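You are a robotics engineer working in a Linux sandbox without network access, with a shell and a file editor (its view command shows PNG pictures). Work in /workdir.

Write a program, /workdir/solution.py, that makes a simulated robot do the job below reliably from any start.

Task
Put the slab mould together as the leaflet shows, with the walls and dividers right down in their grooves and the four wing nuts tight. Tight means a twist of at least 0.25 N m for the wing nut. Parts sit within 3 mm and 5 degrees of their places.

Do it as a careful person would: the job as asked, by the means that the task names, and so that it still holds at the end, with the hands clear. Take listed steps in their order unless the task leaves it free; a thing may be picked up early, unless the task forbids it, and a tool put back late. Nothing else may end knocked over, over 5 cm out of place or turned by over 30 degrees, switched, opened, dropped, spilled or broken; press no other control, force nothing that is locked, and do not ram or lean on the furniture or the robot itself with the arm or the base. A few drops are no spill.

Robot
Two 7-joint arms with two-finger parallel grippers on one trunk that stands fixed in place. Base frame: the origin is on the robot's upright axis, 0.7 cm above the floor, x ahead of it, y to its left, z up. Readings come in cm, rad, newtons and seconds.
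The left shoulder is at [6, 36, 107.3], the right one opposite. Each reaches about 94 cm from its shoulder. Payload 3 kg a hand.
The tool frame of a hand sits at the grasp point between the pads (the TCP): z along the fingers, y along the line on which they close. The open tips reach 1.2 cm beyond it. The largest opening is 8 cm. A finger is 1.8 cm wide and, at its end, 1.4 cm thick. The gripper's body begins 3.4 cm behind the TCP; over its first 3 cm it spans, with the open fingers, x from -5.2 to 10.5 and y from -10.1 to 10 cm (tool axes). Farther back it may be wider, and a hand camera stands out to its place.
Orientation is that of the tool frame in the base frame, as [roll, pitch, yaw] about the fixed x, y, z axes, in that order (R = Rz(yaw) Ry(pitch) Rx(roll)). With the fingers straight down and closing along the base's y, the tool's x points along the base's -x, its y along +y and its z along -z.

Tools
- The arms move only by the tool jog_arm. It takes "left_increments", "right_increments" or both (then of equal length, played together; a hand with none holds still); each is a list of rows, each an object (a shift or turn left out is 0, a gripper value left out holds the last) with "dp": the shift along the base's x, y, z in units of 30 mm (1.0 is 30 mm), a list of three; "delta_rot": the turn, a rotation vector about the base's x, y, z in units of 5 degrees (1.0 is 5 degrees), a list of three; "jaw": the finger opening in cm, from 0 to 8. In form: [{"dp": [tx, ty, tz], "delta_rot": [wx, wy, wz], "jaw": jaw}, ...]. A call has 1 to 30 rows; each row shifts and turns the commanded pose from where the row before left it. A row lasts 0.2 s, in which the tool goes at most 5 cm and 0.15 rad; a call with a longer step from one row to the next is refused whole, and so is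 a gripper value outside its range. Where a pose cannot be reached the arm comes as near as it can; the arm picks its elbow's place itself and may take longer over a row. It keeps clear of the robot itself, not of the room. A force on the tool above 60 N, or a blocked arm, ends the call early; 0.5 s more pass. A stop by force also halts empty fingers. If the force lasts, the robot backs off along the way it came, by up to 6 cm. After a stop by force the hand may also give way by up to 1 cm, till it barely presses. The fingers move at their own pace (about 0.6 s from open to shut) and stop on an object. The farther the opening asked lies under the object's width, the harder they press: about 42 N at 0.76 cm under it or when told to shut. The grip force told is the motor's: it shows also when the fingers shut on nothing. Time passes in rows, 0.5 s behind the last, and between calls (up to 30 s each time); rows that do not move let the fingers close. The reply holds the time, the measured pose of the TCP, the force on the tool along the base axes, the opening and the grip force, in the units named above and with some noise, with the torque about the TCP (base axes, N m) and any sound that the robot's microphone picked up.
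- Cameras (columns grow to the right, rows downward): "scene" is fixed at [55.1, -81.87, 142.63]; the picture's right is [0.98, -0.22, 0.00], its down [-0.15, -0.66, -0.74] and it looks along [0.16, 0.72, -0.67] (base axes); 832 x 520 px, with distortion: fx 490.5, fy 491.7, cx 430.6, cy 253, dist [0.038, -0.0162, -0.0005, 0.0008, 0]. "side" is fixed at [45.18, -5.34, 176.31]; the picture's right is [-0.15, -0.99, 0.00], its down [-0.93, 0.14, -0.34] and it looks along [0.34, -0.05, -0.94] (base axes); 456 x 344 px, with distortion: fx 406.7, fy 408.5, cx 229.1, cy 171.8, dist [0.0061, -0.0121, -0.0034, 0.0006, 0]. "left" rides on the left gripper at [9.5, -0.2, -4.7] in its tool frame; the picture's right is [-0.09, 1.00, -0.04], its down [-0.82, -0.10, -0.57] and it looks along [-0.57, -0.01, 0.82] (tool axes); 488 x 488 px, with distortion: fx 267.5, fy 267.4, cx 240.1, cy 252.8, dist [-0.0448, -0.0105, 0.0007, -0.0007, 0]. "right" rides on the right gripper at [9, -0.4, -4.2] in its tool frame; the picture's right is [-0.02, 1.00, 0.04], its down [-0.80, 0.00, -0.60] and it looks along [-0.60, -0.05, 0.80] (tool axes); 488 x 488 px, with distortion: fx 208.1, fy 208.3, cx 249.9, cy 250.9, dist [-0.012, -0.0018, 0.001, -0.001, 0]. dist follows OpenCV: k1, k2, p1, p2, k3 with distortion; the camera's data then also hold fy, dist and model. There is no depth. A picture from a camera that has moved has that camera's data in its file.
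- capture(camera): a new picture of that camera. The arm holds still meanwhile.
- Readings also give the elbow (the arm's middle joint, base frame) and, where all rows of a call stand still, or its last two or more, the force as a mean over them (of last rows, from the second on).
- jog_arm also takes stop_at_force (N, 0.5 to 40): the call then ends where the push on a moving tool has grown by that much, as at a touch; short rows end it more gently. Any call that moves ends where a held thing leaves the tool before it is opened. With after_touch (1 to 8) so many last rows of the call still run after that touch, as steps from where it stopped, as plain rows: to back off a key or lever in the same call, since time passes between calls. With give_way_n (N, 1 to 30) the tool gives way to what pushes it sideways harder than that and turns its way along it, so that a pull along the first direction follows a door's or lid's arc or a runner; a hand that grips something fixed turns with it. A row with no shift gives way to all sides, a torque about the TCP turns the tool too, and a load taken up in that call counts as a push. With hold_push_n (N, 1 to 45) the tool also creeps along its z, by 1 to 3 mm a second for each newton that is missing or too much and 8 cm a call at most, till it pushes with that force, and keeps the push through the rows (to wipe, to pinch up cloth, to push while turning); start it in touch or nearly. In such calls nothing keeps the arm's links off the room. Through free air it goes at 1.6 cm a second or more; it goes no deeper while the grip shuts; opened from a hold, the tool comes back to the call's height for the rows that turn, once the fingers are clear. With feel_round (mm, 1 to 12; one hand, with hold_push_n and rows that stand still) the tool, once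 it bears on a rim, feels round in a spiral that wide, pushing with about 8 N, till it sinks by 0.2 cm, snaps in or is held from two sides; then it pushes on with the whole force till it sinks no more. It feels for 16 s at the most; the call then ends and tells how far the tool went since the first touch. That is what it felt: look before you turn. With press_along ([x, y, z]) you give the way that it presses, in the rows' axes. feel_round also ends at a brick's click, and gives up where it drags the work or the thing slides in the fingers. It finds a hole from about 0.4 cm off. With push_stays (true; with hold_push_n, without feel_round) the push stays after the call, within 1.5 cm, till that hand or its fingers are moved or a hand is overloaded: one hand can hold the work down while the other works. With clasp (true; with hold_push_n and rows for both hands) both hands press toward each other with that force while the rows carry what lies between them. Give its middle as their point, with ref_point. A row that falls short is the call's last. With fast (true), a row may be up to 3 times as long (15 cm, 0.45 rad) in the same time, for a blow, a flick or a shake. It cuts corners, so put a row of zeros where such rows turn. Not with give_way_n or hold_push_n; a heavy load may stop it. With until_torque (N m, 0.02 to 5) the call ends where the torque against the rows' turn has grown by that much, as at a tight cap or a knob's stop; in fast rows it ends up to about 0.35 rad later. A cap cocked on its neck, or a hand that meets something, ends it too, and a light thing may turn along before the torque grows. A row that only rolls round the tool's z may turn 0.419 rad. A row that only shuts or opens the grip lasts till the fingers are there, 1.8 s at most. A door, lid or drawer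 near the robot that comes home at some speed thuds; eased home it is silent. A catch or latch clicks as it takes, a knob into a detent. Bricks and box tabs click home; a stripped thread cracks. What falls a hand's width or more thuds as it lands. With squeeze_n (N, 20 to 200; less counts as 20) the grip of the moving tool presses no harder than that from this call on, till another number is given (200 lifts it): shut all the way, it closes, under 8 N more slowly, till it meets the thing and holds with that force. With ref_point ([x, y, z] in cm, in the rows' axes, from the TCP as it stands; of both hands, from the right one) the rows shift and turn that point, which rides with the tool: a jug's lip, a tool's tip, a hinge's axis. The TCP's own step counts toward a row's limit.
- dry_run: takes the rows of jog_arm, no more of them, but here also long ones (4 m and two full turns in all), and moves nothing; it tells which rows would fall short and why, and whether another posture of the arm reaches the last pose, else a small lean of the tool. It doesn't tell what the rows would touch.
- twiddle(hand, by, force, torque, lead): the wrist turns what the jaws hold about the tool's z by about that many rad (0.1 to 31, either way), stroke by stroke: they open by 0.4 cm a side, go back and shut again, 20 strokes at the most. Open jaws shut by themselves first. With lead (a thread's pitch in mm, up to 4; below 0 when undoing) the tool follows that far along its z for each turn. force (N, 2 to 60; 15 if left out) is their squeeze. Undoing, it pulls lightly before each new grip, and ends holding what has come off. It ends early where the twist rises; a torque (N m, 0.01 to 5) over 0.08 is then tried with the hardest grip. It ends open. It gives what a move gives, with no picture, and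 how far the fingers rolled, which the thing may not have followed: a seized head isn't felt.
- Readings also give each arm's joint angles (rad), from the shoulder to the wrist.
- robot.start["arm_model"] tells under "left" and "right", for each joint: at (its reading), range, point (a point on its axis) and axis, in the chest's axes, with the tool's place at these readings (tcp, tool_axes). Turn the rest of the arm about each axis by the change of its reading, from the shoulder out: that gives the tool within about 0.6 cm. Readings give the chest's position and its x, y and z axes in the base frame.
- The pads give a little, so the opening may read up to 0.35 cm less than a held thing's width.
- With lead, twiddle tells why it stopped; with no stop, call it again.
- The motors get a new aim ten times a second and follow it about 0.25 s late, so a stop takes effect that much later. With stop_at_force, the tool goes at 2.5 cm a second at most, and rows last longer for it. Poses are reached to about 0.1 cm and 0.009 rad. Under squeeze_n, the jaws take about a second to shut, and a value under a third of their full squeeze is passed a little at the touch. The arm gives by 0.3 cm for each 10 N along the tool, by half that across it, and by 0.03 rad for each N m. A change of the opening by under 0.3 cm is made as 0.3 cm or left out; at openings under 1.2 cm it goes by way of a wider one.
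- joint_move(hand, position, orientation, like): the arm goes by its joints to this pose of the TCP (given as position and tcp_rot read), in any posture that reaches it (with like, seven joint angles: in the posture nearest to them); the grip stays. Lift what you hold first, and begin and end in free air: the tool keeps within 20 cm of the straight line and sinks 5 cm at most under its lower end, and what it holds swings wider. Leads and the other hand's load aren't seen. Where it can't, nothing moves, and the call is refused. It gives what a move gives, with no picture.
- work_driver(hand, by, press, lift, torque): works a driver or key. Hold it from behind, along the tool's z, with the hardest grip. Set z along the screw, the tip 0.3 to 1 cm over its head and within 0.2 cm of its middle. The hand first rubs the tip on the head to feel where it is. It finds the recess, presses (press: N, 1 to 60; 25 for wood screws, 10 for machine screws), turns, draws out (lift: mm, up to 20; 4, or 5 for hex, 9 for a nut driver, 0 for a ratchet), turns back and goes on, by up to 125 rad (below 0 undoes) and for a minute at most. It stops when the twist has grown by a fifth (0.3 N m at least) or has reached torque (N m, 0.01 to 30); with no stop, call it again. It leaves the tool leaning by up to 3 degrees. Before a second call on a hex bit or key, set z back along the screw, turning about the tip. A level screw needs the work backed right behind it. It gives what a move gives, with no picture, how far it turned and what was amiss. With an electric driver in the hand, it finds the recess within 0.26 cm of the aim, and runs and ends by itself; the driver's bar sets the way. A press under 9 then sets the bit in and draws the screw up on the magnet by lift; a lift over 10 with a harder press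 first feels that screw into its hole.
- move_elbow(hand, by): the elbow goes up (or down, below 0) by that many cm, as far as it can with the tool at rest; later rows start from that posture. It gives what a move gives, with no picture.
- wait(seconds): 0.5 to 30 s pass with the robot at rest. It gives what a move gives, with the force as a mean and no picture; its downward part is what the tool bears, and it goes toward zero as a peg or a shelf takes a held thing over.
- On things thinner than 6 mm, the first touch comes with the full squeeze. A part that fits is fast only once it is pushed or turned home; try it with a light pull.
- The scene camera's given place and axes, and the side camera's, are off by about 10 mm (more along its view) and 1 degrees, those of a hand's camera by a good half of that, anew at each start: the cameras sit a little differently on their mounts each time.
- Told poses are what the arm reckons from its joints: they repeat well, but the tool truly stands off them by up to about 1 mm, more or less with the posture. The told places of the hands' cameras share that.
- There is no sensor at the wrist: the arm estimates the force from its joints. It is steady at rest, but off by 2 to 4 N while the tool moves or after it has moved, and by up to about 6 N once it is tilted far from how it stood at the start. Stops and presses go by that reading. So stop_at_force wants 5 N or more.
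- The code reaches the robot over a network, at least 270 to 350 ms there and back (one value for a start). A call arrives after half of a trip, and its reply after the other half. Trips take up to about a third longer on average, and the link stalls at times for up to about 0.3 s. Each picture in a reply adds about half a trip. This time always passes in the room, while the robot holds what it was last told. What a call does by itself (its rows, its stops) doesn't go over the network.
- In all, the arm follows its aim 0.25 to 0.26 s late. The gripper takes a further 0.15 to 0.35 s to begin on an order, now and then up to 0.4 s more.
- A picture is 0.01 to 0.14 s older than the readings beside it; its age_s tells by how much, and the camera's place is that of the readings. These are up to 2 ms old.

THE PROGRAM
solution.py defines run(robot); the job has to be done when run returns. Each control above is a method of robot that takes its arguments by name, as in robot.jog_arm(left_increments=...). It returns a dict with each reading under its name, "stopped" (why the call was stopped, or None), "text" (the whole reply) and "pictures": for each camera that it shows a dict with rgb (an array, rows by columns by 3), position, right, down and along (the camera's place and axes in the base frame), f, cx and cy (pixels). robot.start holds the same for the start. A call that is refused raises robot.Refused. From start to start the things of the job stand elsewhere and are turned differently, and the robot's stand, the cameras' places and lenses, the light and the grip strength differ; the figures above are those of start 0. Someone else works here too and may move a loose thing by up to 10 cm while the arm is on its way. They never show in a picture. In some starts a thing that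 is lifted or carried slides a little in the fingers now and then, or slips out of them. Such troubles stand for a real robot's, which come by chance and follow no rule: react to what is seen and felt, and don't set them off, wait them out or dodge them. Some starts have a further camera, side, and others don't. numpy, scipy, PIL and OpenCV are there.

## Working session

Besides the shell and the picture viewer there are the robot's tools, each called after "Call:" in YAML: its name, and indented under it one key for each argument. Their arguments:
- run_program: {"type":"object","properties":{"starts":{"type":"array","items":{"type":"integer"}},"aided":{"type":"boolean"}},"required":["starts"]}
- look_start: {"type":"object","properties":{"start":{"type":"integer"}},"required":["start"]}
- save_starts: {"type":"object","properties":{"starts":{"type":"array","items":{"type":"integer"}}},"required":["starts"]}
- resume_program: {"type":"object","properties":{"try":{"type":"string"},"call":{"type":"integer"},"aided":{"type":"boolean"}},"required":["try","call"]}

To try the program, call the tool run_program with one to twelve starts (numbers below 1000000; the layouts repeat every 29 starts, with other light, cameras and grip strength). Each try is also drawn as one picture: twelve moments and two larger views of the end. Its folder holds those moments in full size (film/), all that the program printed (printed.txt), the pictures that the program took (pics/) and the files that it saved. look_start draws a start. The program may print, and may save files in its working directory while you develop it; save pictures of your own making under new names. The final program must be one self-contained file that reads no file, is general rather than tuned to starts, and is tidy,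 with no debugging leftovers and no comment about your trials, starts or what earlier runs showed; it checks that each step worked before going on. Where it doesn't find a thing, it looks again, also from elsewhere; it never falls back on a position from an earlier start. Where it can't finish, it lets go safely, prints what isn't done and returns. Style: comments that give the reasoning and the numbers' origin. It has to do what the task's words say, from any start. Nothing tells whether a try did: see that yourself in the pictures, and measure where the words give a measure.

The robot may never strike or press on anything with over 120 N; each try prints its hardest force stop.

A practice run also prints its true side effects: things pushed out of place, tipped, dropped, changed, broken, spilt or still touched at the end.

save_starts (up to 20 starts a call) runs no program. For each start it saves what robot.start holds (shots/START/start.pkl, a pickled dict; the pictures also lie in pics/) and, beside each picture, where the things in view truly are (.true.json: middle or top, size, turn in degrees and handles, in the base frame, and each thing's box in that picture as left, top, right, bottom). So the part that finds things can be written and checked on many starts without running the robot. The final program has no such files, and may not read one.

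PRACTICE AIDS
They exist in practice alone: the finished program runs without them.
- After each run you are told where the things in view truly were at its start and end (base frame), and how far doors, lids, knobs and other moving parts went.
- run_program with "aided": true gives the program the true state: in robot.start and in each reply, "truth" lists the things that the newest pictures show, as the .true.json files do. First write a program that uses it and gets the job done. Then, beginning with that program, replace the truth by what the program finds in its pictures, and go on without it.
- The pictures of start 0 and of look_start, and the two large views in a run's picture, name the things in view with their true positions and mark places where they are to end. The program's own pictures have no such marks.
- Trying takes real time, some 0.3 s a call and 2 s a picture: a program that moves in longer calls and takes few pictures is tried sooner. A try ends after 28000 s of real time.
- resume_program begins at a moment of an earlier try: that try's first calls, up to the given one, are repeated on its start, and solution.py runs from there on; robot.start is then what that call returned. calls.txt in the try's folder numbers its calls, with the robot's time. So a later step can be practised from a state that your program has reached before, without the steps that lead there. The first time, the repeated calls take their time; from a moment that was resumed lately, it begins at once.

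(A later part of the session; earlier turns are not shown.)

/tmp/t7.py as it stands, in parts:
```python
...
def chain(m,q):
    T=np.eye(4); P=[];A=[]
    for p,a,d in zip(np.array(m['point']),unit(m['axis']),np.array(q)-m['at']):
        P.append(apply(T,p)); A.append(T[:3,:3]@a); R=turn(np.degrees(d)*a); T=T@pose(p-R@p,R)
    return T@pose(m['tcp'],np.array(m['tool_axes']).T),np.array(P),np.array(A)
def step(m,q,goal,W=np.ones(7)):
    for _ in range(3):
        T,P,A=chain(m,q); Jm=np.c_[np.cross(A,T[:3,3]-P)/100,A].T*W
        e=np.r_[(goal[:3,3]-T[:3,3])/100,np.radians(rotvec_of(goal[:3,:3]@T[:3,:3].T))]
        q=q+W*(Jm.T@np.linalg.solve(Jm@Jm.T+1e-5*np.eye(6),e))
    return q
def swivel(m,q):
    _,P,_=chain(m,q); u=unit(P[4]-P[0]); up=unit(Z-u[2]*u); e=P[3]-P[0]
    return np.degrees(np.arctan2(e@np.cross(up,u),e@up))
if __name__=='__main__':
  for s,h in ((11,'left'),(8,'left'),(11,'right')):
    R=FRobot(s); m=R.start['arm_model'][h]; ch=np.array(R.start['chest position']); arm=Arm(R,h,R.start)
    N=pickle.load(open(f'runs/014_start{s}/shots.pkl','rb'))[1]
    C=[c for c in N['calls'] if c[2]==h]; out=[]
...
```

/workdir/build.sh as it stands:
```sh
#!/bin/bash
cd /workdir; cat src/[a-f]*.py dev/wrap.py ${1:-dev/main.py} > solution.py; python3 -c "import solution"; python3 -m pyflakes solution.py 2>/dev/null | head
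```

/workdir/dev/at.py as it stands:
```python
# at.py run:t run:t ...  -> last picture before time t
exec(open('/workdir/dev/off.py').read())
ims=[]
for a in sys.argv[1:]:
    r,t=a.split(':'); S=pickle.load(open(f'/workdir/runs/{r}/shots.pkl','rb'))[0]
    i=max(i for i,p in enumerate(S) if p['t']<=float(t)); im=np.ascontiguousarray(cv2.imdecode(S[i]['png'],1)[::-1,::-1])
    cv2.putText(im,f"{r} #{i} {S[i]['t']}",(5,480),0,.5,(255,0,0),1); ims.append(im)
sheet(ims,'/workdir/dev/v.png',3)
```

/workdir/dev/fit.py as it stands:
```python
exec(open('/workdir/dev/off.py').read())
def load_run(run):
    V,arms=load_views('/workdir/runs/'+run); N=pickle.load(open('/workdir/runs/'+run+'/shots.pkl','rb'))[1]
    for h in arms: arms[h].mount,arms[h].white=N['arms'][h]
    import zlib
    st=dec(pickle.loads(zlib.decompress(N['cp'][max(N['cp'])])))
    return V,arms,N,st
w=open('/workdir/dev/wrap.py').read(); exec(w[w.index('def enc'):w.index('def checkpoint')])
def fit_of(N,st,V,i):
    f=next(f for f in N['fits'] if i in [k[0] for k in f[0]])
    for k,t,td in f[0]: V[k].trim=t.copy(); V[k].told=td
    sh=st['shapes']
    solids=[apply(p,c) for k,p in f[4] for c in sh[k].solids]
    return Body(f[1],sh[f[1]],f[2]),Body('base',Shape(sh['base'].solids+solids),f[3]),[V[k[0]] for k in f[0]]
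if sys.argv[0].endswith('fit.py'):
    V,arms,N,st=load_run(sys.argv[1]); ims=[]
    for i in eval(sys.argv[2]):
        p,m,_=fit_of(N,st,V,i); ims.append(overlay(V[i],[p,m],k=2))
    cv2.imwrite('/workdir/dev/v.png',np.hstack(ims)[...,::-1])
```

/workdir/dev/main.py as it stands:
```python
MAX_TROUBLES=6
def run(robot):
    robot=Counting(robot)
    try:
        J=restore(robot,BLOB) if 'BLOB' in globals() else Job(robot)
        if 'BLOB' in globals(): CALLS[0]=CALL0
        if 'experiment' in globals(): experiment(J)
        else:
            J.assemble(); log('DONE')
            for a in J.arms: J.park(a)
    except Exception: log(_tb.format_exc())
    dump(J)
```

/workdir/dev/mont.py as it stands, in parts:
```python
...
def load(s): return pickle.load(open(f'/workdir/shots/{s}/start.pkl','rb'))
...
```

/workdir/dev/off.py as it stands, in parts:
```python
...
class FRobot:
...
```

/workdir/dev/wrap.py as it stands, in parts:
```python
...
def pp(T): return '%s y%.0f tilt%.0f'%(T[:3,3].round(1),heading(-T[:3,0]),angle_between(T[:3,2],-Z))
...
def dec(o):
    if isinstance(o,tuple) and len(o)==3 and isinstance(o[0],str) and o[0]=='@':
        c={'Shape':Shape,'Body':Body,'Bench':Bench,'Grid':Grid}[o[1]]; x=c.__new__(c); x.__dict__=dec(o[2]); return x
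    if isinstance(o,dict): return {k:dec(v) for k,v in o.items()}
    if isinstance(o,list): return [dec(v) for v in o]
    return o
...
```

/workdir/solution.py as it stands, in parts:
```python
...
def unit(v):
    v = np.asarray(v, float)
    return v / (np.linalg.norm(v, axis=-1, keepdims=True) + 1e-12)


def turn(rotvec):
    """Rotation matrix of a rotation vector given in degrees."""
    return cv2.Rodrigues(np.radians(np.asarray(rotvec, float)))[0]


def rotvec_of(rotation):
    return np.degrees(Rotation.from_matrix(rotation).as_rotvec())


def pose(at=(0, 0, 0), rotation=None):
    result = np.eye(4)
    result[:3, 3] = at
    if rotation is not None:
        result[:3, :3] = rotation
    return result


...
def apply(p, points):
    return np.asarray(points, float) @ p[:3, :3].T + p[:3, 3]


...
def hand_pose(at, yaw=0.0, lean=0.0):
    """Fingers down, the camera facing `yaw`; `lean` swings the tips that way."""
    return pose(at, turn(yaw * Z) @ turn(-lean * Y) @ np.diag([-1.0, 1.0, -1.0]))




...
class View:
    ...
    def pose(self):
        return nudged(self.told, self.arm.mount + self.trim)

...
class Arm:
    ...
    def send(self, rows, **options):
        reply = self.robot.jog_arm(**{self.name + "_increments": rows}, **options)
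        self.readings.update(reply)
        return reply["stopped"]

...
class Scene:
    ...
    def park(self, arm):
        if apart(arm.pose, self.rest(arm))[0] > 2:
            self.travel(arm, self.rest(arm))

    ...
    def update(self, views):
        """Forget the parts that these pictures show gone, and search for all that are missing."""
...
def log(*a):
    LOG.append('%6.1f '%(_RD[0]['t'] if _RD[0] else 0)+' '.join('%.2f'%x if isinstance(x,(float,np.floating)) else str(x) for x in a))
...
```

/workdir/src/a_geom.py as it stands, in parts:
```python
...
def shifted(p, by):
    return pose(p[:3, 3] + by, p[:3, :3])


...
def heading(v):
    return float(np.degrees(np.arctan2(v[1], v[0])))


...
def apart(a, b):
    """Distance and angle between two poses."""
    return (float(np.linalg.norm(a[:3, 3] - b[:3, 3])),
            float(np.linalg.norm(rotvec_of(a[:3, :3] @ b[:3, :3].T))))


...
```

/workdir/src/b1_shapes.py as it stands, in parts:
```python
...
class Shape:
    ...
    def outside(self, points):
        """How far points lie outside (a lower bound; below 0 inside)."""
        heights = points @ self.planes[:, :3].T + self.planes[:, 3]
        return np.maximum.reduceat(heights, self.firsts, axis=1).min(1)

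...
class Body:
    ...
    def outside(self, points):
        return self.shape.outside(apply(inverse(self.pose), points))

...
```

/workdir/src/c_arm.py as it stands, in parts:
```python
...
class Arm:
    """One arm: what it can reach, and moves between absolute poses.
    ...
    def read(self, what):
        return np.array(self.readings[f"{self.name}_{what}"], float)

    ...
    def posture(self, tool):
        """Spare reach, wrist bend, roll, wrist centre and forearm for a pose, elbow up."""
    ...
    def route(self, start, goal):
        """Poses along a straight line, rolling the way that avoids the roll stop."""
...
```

Call:
resume_program:
  try: "014_start1"
  call: 371
  aided: true

```text
start 1: the program ran to its end; ended at 1211 s after 231 calls; force stops 0; side effects: none; picture: runs/016_start1/film.png
truly, at the start (base frame, cm): slab mould base middle [73.9, -12.9, 79.2], turned 0.0 degrees; long mould wall middle [76.7, 29.0, 78.1], turned 173.0 degrees; short mould wall middle [81.1, 18.5, 78.1], turned 173.0 degrees; long white divider middle [70.3, -29.8, 77.8], turned 179.0 degrees; short blue divider middle [68.6, -38.6, 77.8], turned -173.0 degrees; clamp bar middle [70.0, -45.4, 76.1], turned 179.0 degrees; long mould wall middle [76.2, 24.3, 78.1], turned 173.0 degrees; short mould wall middle [80.6, 13.8, 78.1], turned -7.0 degrees; long white divider middle [68.1, -33.9, 77.8], turned 164.0 degrees; short blue divider middle [70.1, -41.7, 77.8], turned 179.0 degrees; clamp bar middle [70.0, -49.6, 76.1], turned 179.0 degrees; wing nut middle [68.8, 19.1, 76.5], turned 9.0 degrees; wing nut middle [68.7, 13.6, 76.5], turned 156.0 degrees; wing nut middle [62.1, 19.1, 76.2], turned -25.0 degrees; wing nut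 middle [62.4, 14.9, 76.5], turned -179.0 degrees; wall board middle [75.8, 21.5, 75.8], turned -97.0 degrees
truly, at the end (base frame, cm): slab mould base middle [65.1, -3.1, 79.2], turned 0.0 degrees; long mould wall middle [65.2, 4.7, 79.0], turned 180.0 degrees; short mould wall middle [75.8, -3.1, 79.0], turned 90.0 degrees; long white divider middle [65.1, -5.5, 79.2], turned 180.0 degrees; short blue divider middle [68.5, -3.1, 79.2], turned -90.0 degrees; clamp bar middle [54.8, -3.3, 84.1], turned -92.0 degrees; long mould wall middle [65.1, -10.8, 79.0], turned 0.0 degrees; short mould wall middle [54.6, -2.9, 79.0], turned -90.0 degrees; long white divider middle [65.2, -0.6, 79.2], turned 180.0 degrees; short blue divider middle [61.8, -3.0, 79.2], turned -91.0 degrees; clamp bar middle [75.7, -3.1, 82.2], turned -90.0 degrees; wing nut middle [54.5, -12.7, 83.6], turned -167.0 degrees; wing nut middle [68.7, 13.7, 76.5], turned 156.0 degrees; wing nut middle [62.3, 19.1, 76.2], turned -25.0 degrees; wing nut middle [62.4, 15.0, 76.5], turned -179.0 degrees; divider board middle [70.1, -39.1, 75.8], turned -91.0 degrees
```

```bash
cd /workdir && cat runs/016_start1/log.txt | cut -c1-420; python3 dev/at.py 016_start1:2000 016_start1:920
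```

```text
 893.0 update [('wing nu', 0.86), ('wing nu', 0.96), ('wing nu', 0.99), ('wing nu', 1.0)]
 893.0 nut fit 0.29 (array([ 0.09,  0.14, -0.09]), array([0., 0., 1.]))
 893.0 pick left wing nut [69.  19.2 76.8] y12 tilt0 off [0.   0.   0.41] open 2.81 cost 1.71
 901.8   there 1.00 opening 2.77
 906.2   left 0.08 grip 1.22 span 1.41 dz 0.11 [ 0.8 -0.7  1.1]
 919.1 mould [-0.06 -0.27  0.02] 0.44
 924.8   STOP left stopped in row 7 (left hand): the force on the tool changed by as much as was asked; the commanded pose now lies on the row's line [-2.  -0.3 -2.1] 
 924.8   on stud -0.27 [-2.  -0.3 -2.1]
 927.8   turned -0.35 [-11.1   0.6   6.8] [ 0.17 -0.07  0.02] 1.22
 929.2   STOP left stopped in row 2 (left hand): the force on the tool changed by as much as was asked; the commanded pose now lies on the row's line [ 2.3 -2.3  0.4] 
 929.2   pulled 0.03 [ 2.3 -2.3  0.4] 1.22
 939.2 stroke 0 [ 54.5 -12.8  84.3] y180 tilt0 1.26 1.26 [ 1.4  0.4 -0.4] [ 0.12  0.14 -0.17]
 949.7 stroke 1 [ 54.3 -13.1  84.3] y179 tilt0 1.26 1.26 [-4.3 -3.3 -0.2] [ 0.04  0.12 -0.07]
 960.2 stroke 2 [ 54.6 -12.8  84.3] y179 tilt0 1.26 1.26 [3.8 0.8 0.6] [-0.21  0.05 -0.09]
 971.1 stroke 3 [ 54.5 -12.9  84.4] y180 tilt0 1.26 1.26 [ 1.1 -1.4  0.6] [ 0.14  0.07 -0.15]
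 983.1 stroke 4 [ 54.4 -12.8  84.4] y179 tilt0 1.26 1.26 [-5.4 -0.5  0. ] [ 0.07  0.02 -0.21]
 992.4 stroke 5 [ 54.4 -12.9  84.3] y179 tilt0 1.26 1.26 [-3.7 -2.4  0.2] [ 0.29 -0.01 -0.01]
1003.1 stroke 6 [ 54.5 -12.9  84.4] y180 tilt0 1.26 1.26 [-0.9  0.9  0.7] [ 0.01 -0.07 -0.05]
1013.4 stroke 7 [ 54.4 -12.9  84.3] y179 tilt0 1.26 1.26 [-1.4  1.7  1.1] [ 0.03  0.2  -0.1 ]
1023.9 stroke 8 [ 54.3 -12.9  84.4] y180 tilt0 1.22 1.22 [-4.1 -0.8  0.1] [ 0.05  0.02 -0.09]
1050.7 slow 9 12:-0.11/1.22 24:-0.05/1.22 36:0.07/1.22 48:0.13/1.22 60:-0.19/1.22 64:-0.07/1.22 68:-0.04/1.22 72:-0.04/1.22 84:-0.10/1.22 96:-0.11/1.22 108:0.01/1.22 120:0.02/1.22 132:0.00/1.22 144:0.00/1.22 156:0.09/1.22 168:-0.04/1.22 180:-0.07/1.22
1075.0 slow 10 12:0.03/1.22 24:0.02/1.22 36:-0.12/1.22 48:0.00/1.22 60:-0.11/1.22 72:-0.07/1.22 84:-0.12/1.22 96:0.11/1.22 108:0.01/1.22 120:0.06/1.22 132:0.00/1.22 144:0.02/1.22 156:0.04/1.22 168:-0.07/1.22 180:0.08/1.22
1101.3 slow 11 12:-0.04/1.22 24:-0.04/1.22 36:-0.05/1.22 48:-0.18/1.22 52:-0.01/1.22 56:0.04/1.22 60:-0.08/1.22 72:-0.08/1.22 84:-0.07/1.22 96:-0.07/1.22 108:-0.09/1.22 120:-0.04/1.22 132:-0.06/1.22 144:-0.09/1.22 156:-0.05/1.22 168:-0.02/1.22 180:-0.10/1.22
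1130.7 slow 12 12:-0.12/1.22 24:-0.15/1.22 36:-0.01/1.22 48:-0.07/1.22 60:-0.26/1.22 64:-0.09/1.22 68:-0.07/1.22 72:-0.20/1.22 76:-0.07/1.22 80:0.05/1.22 84:-0.01/1.22 96:-0.01/1.22 108:-0.16/1.22 120:-0.01/1.22 132:-0.08/1.22 144:-0.10/1.22 156:-0.01/1.22 168:-0.01/1.22 180:-0.05/1.22
1155.3 slow 13 12:0.00/1.22 24:-0.13/1.22 36:-0.09/1.22 48:-0.07/1.22 60:-0.11/1.22 72:-0.11/1.22 84:-0.09/1.22 96:0.04/1.22 108:0.05/1.22 120:0.08/1.22 132:-0.12/1.22 144:0.04/1.22 156:0.08/1.22 168:-0.03/1.22 180:0.05/1.22
1180.3 slow 14 12:-0.07/1.22 24:-0.03/1.22 36:-0.05/1.22 48:-0.07/1.22 60:-0.06/1.22 72:-0.01/1.22 84:0.00/1.22 96:-0.01/1.22 108:0.00/1.22 120:-0.10/1.22 132:0.01/1.22 144:0.11/1.22 156:-0.15/1.22 168:-0.04/1.22 180:-0.04/1.22
1206.6 slow 15 12:0.00/1.22 24:-0.08/1.22 36:0.08/1.22 48:-0.07/1.22 60:0.07/1.22 72:0.13/1.22 84:-0.05/1.22 96:0.15/1.22 108:0.05/1.22 120:0.00/1.22 132:-0.06/1.22 144:0.05/1.22 156:0.13/1.26 168:0.01/1.26 180:0.04/1.26
1210.7 Traceback (most recent call last):
  File "solution.py", line 1948, in run
    if 'experiment' in globals(): experiment(J)
                                  ~~~~~~~~~~^^^
  File "solution.py", line 1978, in experiment
    J.fit_nut()
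    ~~~~~~~~~^^
  File "solution.py", line 1837, in fit_nut
    self.run_down(arm)
    ~~~~~~~~~~~~~^^^^^
  File "solution.py", line 1976, in run_down
    raise RuntimeError('end')
RuntimeError: end
```

View /workdir/dev/v.png

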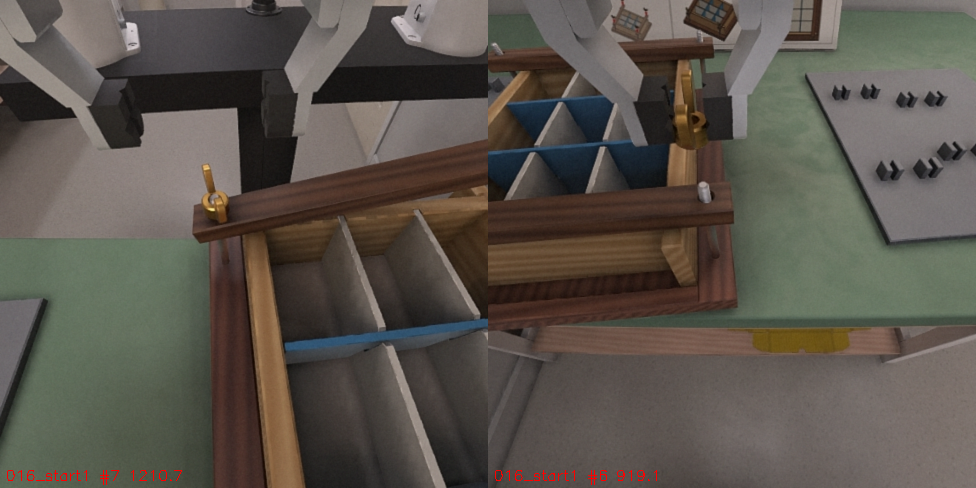

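```bash
cd /workdir && cp /tmp/t7.py dev/kin.py && cat > /tmp/t8.py <<'EOF'
import sys; sys.argv=['x']
src=open('/workdir/dev/kin.py').read(); exec(src[:src.index("if __name__")])
import zlib
R=FRobot(0); print({k:np.round(v,3).tolist() for k,v in R.start['arm_model']['left'].items() if not isinstance(v,str)})
print(np.round(R.start['arm_model']['right']['range'],2).tolist(), np.round(R.start['arm_model']['right']['axis'],2).tolist())
for run in sorted(glob.glob('runs/014_*')+glob.glob('runs/013_*')):
    s=int(run.split('start')[1]); R=FRobot(s); N=pickle.load(open(run+'/shots.pkl','rb'))[1]
    if 'calls' not in N: continue
    st=dec(pickle.loads(zlib.decompress(N['cp'][max(N['cp'])])))
    if not st['bench']: continue
    room=st['bench'].room; m=R.start['arm_model']['left']; ch=np.array(R.start['chest position']); arm=Arm(R,'left',R.start)
    D=[]
    for c in N['calls']:
        if c[2]!='left': continue
        w,f=arm.posture(c[6])[3:]; e0=w-arm.fore*f
        D.append((room.outside(np.array([c[8]]))[0],room.outside(e0[None])[0],swivel(m,c[7])))
    D=np.array(D); print(run,'shoulder-wall %.1f'%room.outside(arm.shoulder[None])[0],'yaw %.0f'%heading(st['bench'].axes[:,0]),'actual min %.1f  up min %.1f  swivel %.0f..%.0f'%(D[:,0].min(),D[:,1].min(),D[:,2].min(),D[:,2].max()))
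EOF
OMP_NUM_THREADS=1 python3 /tmp/t8.py; grep -l "move_elbow" runs/*/calls.txt | head
```

```text
Traceback (most recent call last):
  File "/tmp/t8.py", line 4, in <module>
    R=FRobot(0); print({k:np.round(v,3).tolist() for k,v in R.start['arm_model']['left'].items() if not isinstance(v,str)})
                          ~~~~~~~~^^^^^
numpy._core._exceptions._UFuncOutputCastingError: Cannot cast ufunc 'multiply' output from dtype('float64') to dtype('bool') with casting rule 'same_kind'
```

```bash
cd /workdir && sed -i 's/print({k:np.round(v,3).tolist() for k,v in R.start\[.arm_model.\]\[.left.\].items() if not isinstance(v,str)})/print(R.start["arm_model"]["left"])/' /tmp/t8.py && OMP_NUM_THREADS=1 python3 /tmp/t8.py
```

```text
{'at': [0.36617, -0.07435, 0.10437, 2.26247, 0.0096, 0.9533, 0.46408], 'range': [[-2.86234, 2.86234], [-1.72788, 1.72788], [-2.86234, 2.86234], [0.10472, 3.03687], [-2.86234, 2.86234], [-0.57596, 3.12414], [-3.64774, 2.07694]], 'point': [[6.0, 36.0, 0.0], [6.0, 36.0, 0.0], [3.81, 36.84, 31.51], [11.14, 33.11, 32.12], [43.36, 16.87, 16.61], [43.36, 16.87, 16.61], [51.23, 12.93, 5.91]], 'axis': [[0.0, 0.0, -1.0], [0.358, 0.9337, 0.0], [0.0694, -0.0266, -0.9972], [0.453, 0.8915, 0.0077], [-0.7288, 0.3653, 0.5791], [0.4481, 0.894, -0.0001], [0.0002, 0.0, 1.0]], 'slides': [False, False, False, False, False, False, False], 'tcp': [51.23, 12.93, -4.09], 'tool_axes': [[-1.0, 0.0005, 0.0002], [0.0005, 1.0, 0.0], [-0.0002, 0.0, -1.0]]}
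[[-2.86, 2.86], [-1.73, 1.73], [-2.86, 2.86], [0.1, 3.04], [-2.86, 2.86], [-0.58, 3.12], [-3.65, 2.08]] [[0.0, 0.0, 1.0], [-0.09, 1.0, 0.0], [-0.39, -0.04, 0.92], [-0.17, 0.99, -0.03], [0.78, 0.11, -0.61], [-0.14, 0.99, -0.0], [-0.0, -0.0, -1.0]]
runs/014_start1 shoulder-wall 22.7 yaw -6 actual min 10.6  up min 22.3  swivel -21..50
runs/014_start11 shoulder-wall 21.8 yaw 2 actual min 8.3  up min 19.8  swivel -47..55
runs/014_start15 shoulder-wall 27.2 yaw 3 actual min 11.7  up min 23.7  swivel -14..33
runs/014_start16 shoulder-wall 22.2 yaw -7 actual min 9.5  up min 20.5  swivel -19..43
runs/014_start2 shoulder-wall 19.9 yaw 1 actual min 9.9  up min 19.3  swivel -180..180
runs/014_start5 shoulder-wall 16.6 yaw 6 actual min 9.3  up min 16.4  swivel -19..53
runs/014_start8 shoulder-wall 29.2 yaw 2 actual min 7.5  up min 25.8  swivel -16..64
runs/014_start9 shoulder-wall 32.5 yaw -6 actual min 16.3  up min 27.6  swivel -21..44
```

```bash
cd /workdir && cat > /tmp/t8.py <<'EOF'
import sys; sys.argv=['x']
src=open('/workdir/dev/kin.py').read(); exec(src[:src.index("if __name")])
import zlib
for run in sorted(glob.glob('runs/014_*')):
    s=int(run.split('start')[1]); R=FRobot(s); N=pickle.load(open(run+'/shots.pkl','rb'))[1]
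    st=dec(pickle.loads(zlib.decompress(N['cp'][max(N['cp'])])))
    room=st['bench'].room; ch=np.array(R.start['chest position'])
    for h in ('left','right'):
        m=R.start['arm_model'][h]; arm=Arm(R,h,R.start)
        C=[c for c in N['calls'] if c[2]==h]; D=[]; q=np.array(m['at']); W=np.array([1,1,0,1,1,1,1.]); n=0;tot=0
        for a,b in zip(C,C[1:]):
            if b[1]>900: break
            big=sum(apart(a[6],b[6]))>15; tot+=big
            if big and abs(q[2])>.25:
                n+=1
                for k in range(4):
                    q[0]+=q[2]/(4-k); q[2]-=q[2]/(4-k); q=step(m,q,shifted(a[6],-ch),W)
            for g in arm.route(a[6],b[6]):
                q=step(m,q,shifted(g,-ch)); e=chain(m,q)[1][3]+ch
                D.append((room.outside(e[None])[0],swivel(m,q),q[2]))
        D=np.array(D); print(run,h,'shoulder-wall %.1f'%room.outside(arm.shoulder[None])[0],'min %.1f  swivel %.0f..%.0f q3 %.2f..%.2f'%(D[:,0].min(),D[:,1].min(),D[:,1].max(),D[:,2].min(),D[:,2].max()),n,tot)
    if s==2:
        for c in N['calls']:
            if c[2]=='left' and abs(swivel(R.start['arm_model']['left'],c[7]))>70: print(c[0],c[1],pp(c[6]),c[7],c[8])
EOF
OMP_NUM_THREADS=1 python3 /tmp/t8.py | head -50
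```

```text
runs/014_start1 left shoulder-wall 22.7 min 17.2  swivel -22..19 q3 -0.65..0.50 15 42
runs/014_start1 right shoulder-wall 94.3 min 76.8  swivel -17..13 q3 -0.51..0.45 10 49
runs/014_start11 left shoulder-wall 21.8 min 13.3  swivel -13..21 q3 -0.54..0.53 28 67
runs/014_start11 right shoulder-wall 93.7 min 78.5  swivel -25..16 q3 -0.57..0.67 23 45
runs/014_start15 left shoulder-wall 27.2 min 18.1  swivel -23..13 q3 -0.66..0.47 14 45
runs/014_start15 right shoulder-wall 99.1 min 80.1  swivel -43..27 q3 -0.64..1.88 20 47
runs/014_start16 left shoulder-wall 22.2 min 15.5  swivel -12..19 q3 -0.55..0.47 14 44
runs/014_start16 right shoulder-wall 93.7 min 78.7  swivel -32..18 q3 -0.63..0.72 18 40
runs/014_start2 left shoulder-wall 19.9 min 15.3  swivel -13..16 q3 -0.72..0.44 13 44
runs/014_start2 right shoulder-wall 91.9 min 78.0  swivel -18..12 q3 -0.57..0.43 21 46
731 1743.1 [79.8  3.1 86.3] y21 tilt0 [ 0.424  1.332 -0.019  0.447  0.016  1.36   0.778] [ 35.8   22.7  106.82]
732 1744.8 [79.8  3.1 86.3] y21 tilt0 [ 0.426  1.325 -0.019  0.459  0.014  1.354  0.778] [ 35.8   22.7  107.01]
738 1758.3 [79.7  3.2 87.1] y-105 tilt1 [ 0.377  1.349  0.164  0.398 -0.152  1.401 -1.388] [ 35.8   22.68 106.29]
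739 1760.4 [79.7  3.2 87. ] y-104 tilt1 [ 0.379  1.351  0.162  0.394 -0.152  1.403 -1.381] [ 35.79  22.72 106.19]
runs/014_start5 left shoulder-wall 16.6 min 10.9  swivel -10..22 q3 -0.47..0.47 12 30
runs/014_start5 right shoulder-wall 88.2 min 76.8  swivel -22..9 q3 -0.55..0.75 7 15
runs/014_start8 left shoulder-wall 29.2 min 20.3  swivel -23..22 q3 -0.54..0.96 16 46
runs/014_start8 right shoulder-wall 101.1 min 73.9  swivel -164..176 q3 -3.52..1.98 11 48
runs/014_start9 left shoulder-wall 32.5 min 22.1  swivel -13..17 q3 -0.40..0.49 12 82
runs/014_start9 right shoulder-wall 104.1 min 86.9  swivel -18..5 q3 -0.39..0.41 9 15
```

```bash
cd /workdir && cat > dev/x2.py <<'EOF'
def chain(m,q):
    T=np.eye(4); P=[];A=[]
    for p,a,d in zip(np.array(m['point']),unit(m['axis']),np.array(q)-m['at']):
        P.append(apply(T,p)); A.append(T[:3,:3]@a); R=turn(np.degrees(d)*a); T=T@pose(p-R@p,R)
    return T@pose(m['tcp'],np.array(m['tool_axes']).T),np.array(P),np.array(A)
def step(m,q,goal,W=np.ones(7)):
    for _ in range(3):
        T,P,A=chain(m,q); Jm=np.c_[np.cross(A,T[:3,3]-P)/100,A].T*W
        e=np.r_[(goal[:3,3]-T[:3,3])/100,np.radians(rotvec_of(goal[:3,:3]@T[:3,:3].T))]
        q=q+W*(Jm.T@np.linalg.solve(Jm@Jm.T+1e-5*np.eye(6),e))
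    return q
def experiment(J):
    arm=J.arms[0]; R=J.robot; m=R.start['arm_model']['left']; ch=np.array(R.start['chest position']); _RD[0]=arm.readings
    def jm(goal,q3):
        q=arm.read('joint angles'); path=arm.route(arm.pose,goal); path+= [goal]*8
        for k,g in enumerate(path):
            q[2]+=(q3-q[2])/(len(path)-k); q=step(m,q,shifted(g,-ch),np.array([1,1,0,1,1,1,1.]))
        t=arm.readings['t']
        try: arm.readings.update(R.joint_move(hand='left',position=goal[:3,3].tolist(),orientation=Rotation.from_matrix(goal[:3,:3]).as_euler('xyz').tolist(),like=q.tolist()))
        except R.Refused as e: log('refused',e); return
        log('jm',arm.readings['t']-t,q,arm.read('joint angles'),apart(arm.pose,goal),arm.read('elbow'),arm.readings['stopped'],arm.readings['text'][:300].replace('\n','|'))
        arm.send([{}]); log('   after still',apart(arm.pose,goal)); arm.aim=arm.pose
    J.park(J.arms[1])
    g=arm.pose
    for q3 in (-.1,-.4,.5,0): jm(g,q3)
    for g in (hand_pose((70,10,98),100),hand_pose((70,10,98),-170),hand_pose((45,40,98),0),hand_pose((65,-10,98),-60,20)): jm(g,-.1)
    jm(hand_pose((65,10,98),0),.5)
    for by in (20,-3,20):
        t=arm.readings['t']; arm.readings.update(R.move_elbow(hand='left',by=by)); log('elbow',by,arm.readings['t']-t,arm.read('joint angles'),pp(arm.pose),arm.read('elbow'),arm.readings['text'][:200].replace('\n','|'))
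EOF
./build.sh; cat dev/x2.py >> solution.py
```

```text
(no output)
```

Call:
run_program:
  starts: [9]
  aided: true

```text
start 9: the program ran to its end; ended at 46 s after 22 calls; force stops 0; side effects: none; picture: runs/017_start9/film.png
truly, at the start (base frame, cm): slab mould base middle [77.8, 0.1, 79.5], turned -90.0 degrees; long mould wall middle [79.2, 39.7, 78.4], turned 179.0 degrees; short mould wall middle [86.2, 27.6, 78.4], turned -179.0 degrees; long white divider middle [70.6, -18.3, 78.1], turned 164.0 degrees; short blue divider middle [72.4, -27.2, 78.1], turned 174.0 degrees; clamp bar middle [72.8, -34.9, 76.4], turned 169.0 degrees; long mould wall middle [79.1, 35.0, 78.4], turned 179.0 degrees; short mould wall middle [84.6, 24.9, 78.4], turned -1.0 degrees; long white divider middle [72.9, -23.2, 78.1], turned 174.0 degrees; short blue divider middle [70.7, -29.2, 78.1], turned 176.0 degrees; clamp bar middle [71.1, -39.1, 76.4], turned 174.0 degrees; wing nut middle [71.3, 28.9, 76.7], turned -141.0 degrees; wing nut middle [71.7, 21.3, 75.7], turned -85.0 degrees; wing nut middle [63.0, 33.5, 75.7], turned -8.0 degrees; wing nut middle [61.5, 23.3, 75.7], turned 157.0 degrees; divider board middle [72.3, -28.7, 76.0], turned -96.0 degrees
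truly, at the end (base frame, cm): slab mould base middle [77.8, 0.1, 79.5], turned -90.0 degrees; long mould wall middle [79.2, 39.7, 78.4], turned 179.0 degrees; short mould wall middle [86.2, 27.6, 78.4], turned -179.0 degrees; long white divider middle [70.6, -18.3, 78.1], turned 164.0 degrees; short blue divider middle [72.4, -27.2, 78.1], turned 174.0 degrees; clamp bar middle [72.8, -34.9, 76.4], turned 169.0 degrees; long mould wall middle [79.1, 35.0, 78.4], turned 179.0 degrees; short mould wall middle [84.6, 24.9, 78.4], turned -1.0 degrees; long white divider middle [72.9, -23.2, 78.1], turned 174.0 degrees; short blue divider middle [70.7, -29.2, 78.1], turned 176.0 degrees; clamp bar middle [71.1, -39.1, 76.4], turned 174.0 degrees; wing nut middle [71.3, 28.9, 76.7], turned -141.0 degrees; wing nut middle [71.7, 21.3, 75.7], turned -85.0 degrees; wing nut middle [63.0, 33.5, 75.7], turned -8.0 degrees; wing nut middle [61.5, 23.3, 75.7], turned 157.0 degrees; wall board middle [79.0, 32.1, 76.0], turned -91.0 degrees
```

```bash
cd /workdir && cat runs/017_start9/log.txt | cut -c1-330
```

```text
   4.1 jm 1.40 [ 0.43 -0.06 -0.1   2.13 -0.01  1.07  0.33] [ 0.24 -0.06  0.09  2.13  0.01  1.07  0.33] (0.014142135623735673, 0.0) [ 12.09  33.79 139.29] None t: 4.1|left_position: [56.02, 19.03, 107.18]|left_tcp_rot: [3.142, -0.002, -3.14]|left_ft_force: [-0.6, -0.4, 0.1]|left_wrist_torque: [-0.1, -0.08, 0.11]|left_gripper_widt
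   5.2    after still (0.014142135623735673, 0.0)
   7.0 jm 1.80 [ 0.73 -0.06 -0.4   2.13 -0.03  1.07  0.35] [ 0.53 -0.06 -0.2   2.13 -0.01  1.07  0.34] (0.029999999999986926, 0.0) [ 12.19  34.2  139.3 ] None t: 7.0|left_position: [56.01, 19.02, 107.21]|left_tcp_rot: [3.142, -0.002, -3.14]|left_ft_force: [-1.2, -0.5, 0.5]|left_wrist_torque: [-0.11, -0.1, 0.21]|left_gripper_widt
   8.0    after still (0.031622776601671884, 0.0)
  10.2 jm 2.20 [-0.18 -0.06  0.5   2.13  0.04  1.07  0.3 ] [-0.18 -0.06  0.5   2.13  0.04  1.07  0.3 ] (0.03741657386773956, 0.0) [ 11.82  33.1  139.3 ] None t: 10.2|left_position: [56.02, 19.05, 107.2]|left_tcp_rot: [3.142, -0.002, -3.14]|left_ft_force: [-0.7, -1.2, -0.3]|left_wrist_torque: [-0.2, -0.11, 0.18]|left_gripper_widt
  11.2    after still (0.01999999999999602, 0.0)
  13.1 jm 1.90 [ 0.33 -0.06  0.    2.13  0.    1.07  0.33] [ 0.14 -0.06  0.18  2.13  0.01  1.07  0.32] (0.024494897427824007, 0.0) [ 12.02  33.59 139.3 ] None t: 13.1|left_position: [55.99, 19.01, 107.19]|left_tcp_rot: [3.142, -0.002, -3.14]|left_ft_force: [-1.1, -0.8, 0.0]|left_wrist_torque: [-0.07, -0.22, 0.18]|left_gripper_wi
  14.1    after still (0.02236067977499027, 0.0)
  17.5 jm 3.40 [ 0.47  0.52 -0.1   1.57  0.06  1.05  2.1 ] [ 0.51  0.53 -0.15  1.57  0.09  1.06  2.08] (0.04358898943540825, 0.23608662115721551) [ 26.6   25.89 130.49] None t: 17.5|left_position: [69.97, 10.03, 98.01]|left_tcp_rot: [3.138, 0.002, -1.396]|left_ft_force: [-2.0, -0.9, -0.1]|left_wrist_torque: [-0.01, -0.34, 0.25]|
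  18.6    after still (0.05, 0.17703177029641248)
  25.9 jm 7.30 [ 0.47  0.52 -0.1   1.57  0.06  1.05 -2.61] [ 0.44  0.52 -0.06  1.57  0.04  1.05 -2.6 ] (0.036055512754638634, 0.20001511521695647) [ 26.89  26.81 130.6 ] None t: 25.9|left_position: [69.98, 10.0, 97.97]|left_tcp_rot: [3.142, 0.0, 0.178]|left_ft_force: [-0.2, 0.0, 0.5]|left_wrist_torque: [-0.02, 0.0, 0.19]|left_gr
  27.0    after still (0.036055512754638634, 0.20001511521695647)
  31.4 jm 4.40 [-0.01 -0.34 -0.1   2.69 -0.05  0.79 -0.07] [-0.03 -0.34 -0.07  2.69 -0.04  0.79 -0.07] (0.037416573867741464, 0.1290502743392997) [  3.22  36.48 139.81] None t: 31.4|left_position: [44.99, 39.98, 97.97]|left_tcp_rot: [3.14, 0.0, -3.14]|left_ft_force: [-0.6, -0.6, 0.3]|left_wrist_torque: [-0.09, -0.03, 0.11]|left_
  32.5    after still (0.03741657386773767, 0.23805449502378154)
  36.1 jm 3.60 [ 0.73  0.56 -0.1   1.61  0.3   0.67 -0.6 ] [ 0.7   0.56 -0.07  1.62  0.28  0.67 -0.59] (0.06633249580710604, 0.13114938311486143) [ 24.4   21.09 129.8 ] None t: 36.1|left_position: [65.02, -9.94, 98.02]|left_tcp_rot: [-3.142, 0.349, 2.092]|left_ft_force: [-0.9, 0.0, 0.4]|left_wrist_torque: [-0.07, -0.12, 0.23]|le
  37.9    after still (0.053851648071347846, 0.13114938311486143)
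  40.5 jm 2.60 [-0.03  0.42  0.5   1.79 -0.24  0.99  0.57] [-0.01  0.42  0.48  1.79 -0.23  0.98  0.56] (0.05196152422706897, 0.17675023397800815) [ 25.6   32.39 133.23] None t: 40.5|left_position: [65.01, 10.05, 98.01]|left_tcp_rot: [-3.141, 0.003, 3.142]|left_ft_force: [-1.3, -1.5, -0.6]|left_wrist_torque: [0.03, -0.24, 0.13]|l
  41.5    after still (0.03316624790355651, 0.15039100374045855)
  42.6 elbow 20 1.10 [-0.01  0.42  0.48  1.79 -0.23  0.98  0.56] [65. 10. 98.] y-0 tilt0 [ 25.6   32.39 133.23] t: 42.6|left_position: [65.01, 10.03, 97.99]|left_tcp_rot: [-3.141, 0.002, 3.14]|left_ft_force: [-1.2, -1.6, -0.6]|left_wrist_torque: [0.05, -0.24, 0.14]|left_gripper_width: 7.99|left_grip_force: 0.0|
  44.4 elbow -3 1.80 [-0.42  0.61  0.98  1.77 -0.57  1.08  0.76] [65. 10. 98.] y0 tilt0 [ 28.69  38.59 130.7 ] t: 44.4|left_position: [65.03, 10.04, 98.0]|left_tcp_rot: [-3.141, 0.003, 3.142]|left_ft_force: [-1.9, -1.1, 0.1]|left_wrist_torque: [0.06, -0.21, 0.29]|left_gripper_width: 7.99|left_grip_force: 0.0|l
  46.1 elbow 20 1.70 [-0.02  0.42  0.49  1.79 -0.23  0.98  0.56] [65. 10. 98.] y-0 tilt0 [ 25.7   32.52 133.09] t: 46.1|left_position: [65.0, 9.96, 98.0]|left_tcp_rot: [-3.14, 0.002, 3.14]|left_ft_force: [-0.6, -0.4, -0.5]|left_wrist_torque: [0.02, -0.06, 0.24]|left_gripper_width: 7.99|left_grip_force: 0.0|left
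```

```bash
cd /workdir && for r in runs/014_*; do echo $r; grep -E "on stud|turned|pulled  *[-0-9]|felt|stroke (0|1[0-4]) |rest|TROUBLE" $r/log.txt | awk '$1>800' | cut -c1-150 | head -24; done
```

```text
runs/014_start1
 924.4   on stud -0.29 [-0.1  0.1  0. ]
 927.4   turned -0.56 [-10.7   3.3   4.7] [ 0.13 -0.01 -0.04] 1.26
 928.8   pulled 0.00 [ 1.5 -1.6 -0.7] 1.26
 937.0   stroke 0 [ 54.8 -12.7  84.6] y180 tilt0 84.64 1.26 1.26 [ 5.2 -0.3  0.2] 0.04 [-0.04  0.21  0.01]
1023.2   stroke 10 [ 54.6 -12.7  83.8] y179 tilt1 83.83 0.00 0.00 [ 0.9 -0.3 -0.5] -0.13 [ 0.22  0.06 -0.07]
1031.5   stroke 11 [ 54.6 -12.8  83.8] y179 tilt0 83.77 0.00 0.00 [0.1 0.5 0.3] 0.00 [-0.08  0.27 -0.02]
1040.0   stroke 12 [ 54.6 -12.6  83.7] y179 tilt0 83.66 0.00 0.00 [ 1.1 -0.8 -0.7] 0.04 [ 0.03  0.06 -0.03]
1048.6   stroke 13 [ 54.6 -12.6  83.6] y179 tilt0 83.59 0.00 0.00 [0.4 0.5 0.3] -0.05 [0.01 0.07 0.08]
1057.3   stroke 14 [ 54.6 -12.7  83.4] y180 tilt0 83.44 0.00 0.00 [-0.8 -0.4  0. ] -0.01 [0.02 0.04 0.02]
1189.4 TROUBLE the nut does not get tight
1231.8 TROUBLE the fingers met something above the wing nut
1270.4 TROUBLE the fingers met something above the wing nut
1305.8 TROUBLE the fingers met something above the wing nut
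1343.1 TROUBLE the fingers met something above the wing nut
1380.6 TROUBLE the fingers met something above the wing nut
1418.1 TROUBLE the fingers met something above the wing nut
    if self.troubles>MAX_TROUBLES: raise RuntimeError('too many troubles') #D
runs/014_start11
1211.6   on stud -0.20 [-1.4 -2.4  0.8]
1214.7   turned -0.25 [-4.7 -1.1  5.5] [ 0.1  -0.07 -0.06] 1.22
1217.1   pulled 0.00 [-2.3 -2.2 -1.9] 1.22
1225.5   stroke 0 [57.6 -9.7 85.2] y-176 tilt0 85.15 1.22 1.22 [-7.6  1.5  5. ] -0.10 [ 0.09 -0.16 -0.09]
1314.8   stroke 10 [57.6 -9.7 84.3] y-177 tilt0 84.29 1.27 1.27 [-4.8 -1.9  1.7] -0.01 [ 0.12 -0.16 -0.01]
1324.3   stroke 11 [57.6 -9.7 84.2] y-177 tilt0 84.25 1.27 1.27 [-8.4  3.7  5.1] -0.08 [-0.05 -0.16 -0.02]
1333.3   stroke 12 [57.6 -9.8 84.3] y-105 tilt0 84.27 1.27 1.27 [ 0.9 -2.9  1.1] -0.06 [-0.04  0.01 -0.13]
1334.6   rest [ 0.05  0.11 -0.23]
1379.4   on stud -0.22 [-1.2 -0.9  2. ]
1382.5   turned -0.27 [3.7 0.7 4.5] [ 0.07 -0.07 -0.06] 1.22
1384.5   pulled -0.01 [ 2.9  1.3 -2.5] 1.22
1393.8   stroke 0 [75.4 13.  85.5] y-153 tilt0 85.46 1.21 1.21 [-1.1  2.7  1. ] 0.03 [-0.07 -0.32 -0.01]
1480.0   stroke 10 [75.4 13.  84.6] y-154 tilt0 84.57 1.22 1.21 [ 3.3 -0.6  2. ] 0.00 [ 0.07 -0.17  0.07]
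1489.5   stroke 11 [75.4 12.9 84.6] y-154 tilt0 84.55 1.22 1.22 [-0.5  1.5  4.6] -0.15 [ 0.04 -0.29 -0.02]
1498.5   stroke 12 [75.4 12.9 84.5] y-153 tilt0 84.49 1.22 1.22 [-0.6 -0.8  4.9] -0.09 [ 0.07 -0.18 -0.03]
1507.0   stroke 13 [75.4 12.9 84.4] y-153 tilt0 84.42 1.23 1.22 [-0.8 -1.9  4.6] -0.06 [ 0.21 -0.17 -0.04]
1515.4   stroke 14 [75.3 12.8 84.3] y-154 tilt1 84.29 0.00 0.00 [-1.9 -1.   2.7] -0.04 [-0.05 -0.3   0.01]
1644.3 TROUBLE the nut does not get tight
1703.7 TROUBLE the left hand did not arrive: stopped in row 6 (left hand): the arm was blocked (forearm on something outside); the commanded pose is n
1750.0 TROUBLE found no way to move the wing nut
1783.5 TROUBLE found no way to move the wing nut
    if self.troubles>MAX_TROUBLES: raise RuntimeError('too many troubles') #D
runs/014_start15
 820.1 TROUBLE the right hand did not arrive: stopped in row 14 (right hand): the held thing left the tool; the commanded pose is now the measured one
1149.0   on stud -0.40 [-0.9 -0.2  0.3]
1152.1   turned -0.66 [-5.8 -0.1  5.8] [ 0.15 -0.16  0.06] 1.39
1154.1   pulled 0.01 [-2.4 -3.4 -5.4] 1.39
1162.9   stroke 0 [54.3 -3.7 84.8] y-175 tilt0 84.79 1.35 1.35 [-7.7  1.1  4. ] 0.15 [-0.01 -0.18  0.09]
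1249.5   stroke 10 [54.3 -3.7 84. ] y-175 tilt0 84.00 1.39 1.39 [-5.4  0.4  2.7] 0.03 [-0.03 -0.2   0.12]
1257.7   stroke 11 [54.3 -3.7 83.9] y-175 tilt0 83.92 1.39 1.39 [-4.7 -1.  -0.3] 0.12 [-0.02 -0.15  0.21]
1266.0   stroke 12 [54.3 -3.7 83.8] y-175 tilt0 83.83 1.39 1.39 [-4.   0.   1.1] 0.06 [ 0.03 -0.06  0.02]
1273.1   stroke 13 [54.4 -3.6 83.9] y-10 tilt0 83.91 1.39 1.39 [-3.  -0.8  0.3] 0.08 [-0.12 -0.17  0.1 ]
1274.4   rest [-0.16 -0.19  0.08]
1334.3   on stud -0.63 [-1.8 -0.3  0.9]
1337.3   turned -0.68 [-5.7  2.6  6.3] [-0.12 -0.08  0.1 ] 1.39
1338.7   pulled 0.00 [0.2 0.4 0.8] 1.39
1347.0   stroke 0 [75.8 18.5 84.3] y-149 tilt0 84.30 1.39 1.39 [-0.9  0.3 -0.5] 0.08 [ 0.01 -0.25  0.07]
1433.4   stroke 10 [75.9 18.6 83.4] y-149 tilt0 83.44 0.00 0.00 [-0.4 -0.1  0.2] 0.13 [ 0.03 -0.25  0.1 ]
1441.7   stroke 11 [75.9 18.5 83.4] y-149 tilt0 83.40 0.00 0.00 [-1.7 -1.2 -0.3] 0.17 [ 0.03 -0.19  0.05]
1450.1   stroke 12 [75.9 18.5 83.3] y-149 tilt0 83.28 0.00 0.00 [-1.9 -0.2  0. ] 0.02 [-0.09 -0.34  0.14]
1458.8   stroke 13 [75.9 18.6 83.2] y-149 tilt0 83.24 0.00 0.00 [-0.8 -0.9 -0.6] 0.17 [ 0.06 -0.17  0.12]
1467.3   stroke 14 [75.9 18.6 83.2] y-149 tilt0 83.16 0.00 0.00 [-1.6  1.   0.4] 0.20 [-0.22 -0.31  0.21]
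1595.1 TROUBLE the nut does not get tight
1623.5 TROUBLE found no way to move the wing nut
1657.1 TROUBLE found no way to move the wing nut
1690.8 TROUBLE found no way to move the wing nut
1724.6 TROUBLE found no way to move the wing nut
runs/014_start16
1128.0 TROUBLE the wing nut has moved
1174.9   on stud -0.50 [1.  1.5 0.4]
1177.9   turned -0.56 [-3.7  2.1  3.9] [-0.18  0.    0.02] 1.32
1179.9   pulled 0.01 [-1.8 -2.5 -6.2] 1.32
1189.3   stroke 0 [ 50.  -15.5  83.5] y175 tilt0 83.47 1.30 1.30 [-4.9  4.2 -0.8] -0.17 [-0.31 -0.05  0.23]
1280.3   stroke 10 [ 50.  -15.5  82.7] y175 tilt0 82.71 1.32 1.32 [-3.   3.3 -1. ] -0.15 [-0.29 -0.05 -0.1 ]
1289.1   stroke 11 [ 50.  -15.5  82.6] y175 tilt0 82.64 1.34 1.34 [-2.6  4.1 -0.3] -0.04 [-0.38  0.23  0.09]
1298.7   stroke 12 [ 50.1 -15.5  82.6] y176 tilt0 82.65 1.34 1.32 [-2.   0.3  1.5] 0.02 [-0.43 -0.01 -0.13]
1306.8   stroke 13 [ 50.1 -15.4  82.4] y175 tilt0 82.44 0.00 0.00 [ 0.7  1.5 -1.4] 0.00 [-0.26 -0.09 -0.01]
1315.2   stroke 14 [ 50.1 -15.5  82.4] y175 tilt0 82.40 0.00 0.00 [ 0.3  0.8 -1.5] -0.07 [-0.21 -0.02 -0.09]
1443.4 TROUBLE the nut does not get tight
1474.0 TROUBLE the wing nut has moved
1519.1 TROUBLE the fingers met something above the wing nut
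    if self.troubles>MAX_TROUBLES: raise RuntimeError('too many troubles') #D
runs/014_start2
1037.0   on stud -0.07 [0.2 0.9 1.3]
1040.2   turned -0.35 [-1.   0.8  5. ] [-0.12  0.19 -0.04] 1.27
1042.5   pulled 0.01 [-0.4 -0.4  0.9] 1.27
1051.0   stroke 0 [ 57.  -13.9  85.2] y-179 tilt0 85.24 1.27 1.27 [-6.  -0.2  2.3] 0.01 [0.14 0.01 0.08]
1143.3   stroke 10 [ 57.  -13.9  84.5] y-179 tilt0 84.49 1.32 1.32 [-6.2  2.7  3.7] -0.15 [ 0.14 -0.07  0.02]
1153.3   stroke 11 [ 56.9 -13.9  84.5] y-180 tilt0 84.46 1.32 1.32 [-6.1  2.8  5. ] -0.05 [ 0.15 -0.02  0.01]
1161.9   stroke 12 [ 57.1 -13.8  84.5] y-73 tilt1 84.50 1.32 1.32 [0.1 0.2 2.8] -0.02 [-0.09 -0.09  0.17]
1163.2   rest [-0.08 -0.02  0.15]
1190.3 TROUBLE the wing nut has moved
1245.2 TROUBLE the fingers missed the wing nut
1274.3 TROUBLE the wing nut has moved
1375.6   on stud -0.71 [0.7 0.9 1.9]
1378.6   turned -0.75 [-2.1  1.4  6.3] [-0.06 -0.27  0.11] 1.32
1381.0   pulled 0.00 [-3.   0.7  1.5] 1.32
1389.3   stroke 0 [76.8  8.6 85. ] y-156 tilt0 84.99 1.32 1.32 [1.7 1.3 2.8] -0.03 [ 0.06 -0.23  0.03]
1477.3   stroke 10 [76.7  8.5 84.1] y-156 tilt0 84.10 0.00 0.00 [ 0.5 -0.4  0.5] -0.04 [0.09 0.14 0.08]
1486.3   stroke 11 [76.7  8.5 84. ] y-156 tilt0 84.01 0.00 0.00 [ 0.3 -0.7  0.5] -0.07 [ 0.02 -0.15 -0.08]
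1495.2   stroke 12 [76.6  8.5 84. ] y-157 tilt0 84.01 0.00 0.00 [ 0.1  0.4 -0.1] -0.03 [ 0.05 -0.11  0.06]
1504.0   stroke 13 [76.7  8.5 83.9] y-156 tilt0 83.87 0.00 0.00 [1.1 1.1 2.8] -0.08 [-0.25  0.1  -0.09]
1512.6   stroke 14 [76.7  8.6 83.8] y-156 tilt0 83.78 0.00 0.00 [ 1.  -0.3  1.6] 0.01 [ 0.14  0.01 -0.02]
1644.0 TROUBLE the nut does not get tight
1744.8   on stud 0.49 [ 1.7 -0.7  3.1]
1747.5   turned 0.39 [ 9.  -4.9  5.1] [ 0.25  0.   -0.05] 1.32
1749.6   pulled 0.17 [ 1.3 -2.1 -0.4] 1.32
runs/014_start5
runs/014_start8
 803.0 TROUBLE the left hand did not arrive: stopped in row 4 (left hand): the arm was blocked; the commanded pose is now the measured one
 850.6 TROUBLE the left hand did not arrive: stopped in row 4 (left hand): the arm was blocked (forearm on something outside); the commanded pose is n
 898.1 TROUBLE the left hand did not arrive: stopped in row 5 (left hand): the arm was blocked; the commanded pose is now the measured one
 947.4 TROUBLE the left hand did not arrive: stopped in row 4 (left hand): the arm was blocked (forearm on something outside); the commanded pose is n
 995.1 TROUBLE the left hand did not arrive: stopped in row 5 (left hand): the arm was blocked; the commanded pose is now the measured one
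    if self.troubles>MAX_TROUBLES: raise RuntimeError('too many troubles') #D
runs/014_start9
 821.4 TROUBLE found no way to move the short wall
    if self.troubles>MAX_TROUBLES: raise RuntimeError('too many troubles') #D
```

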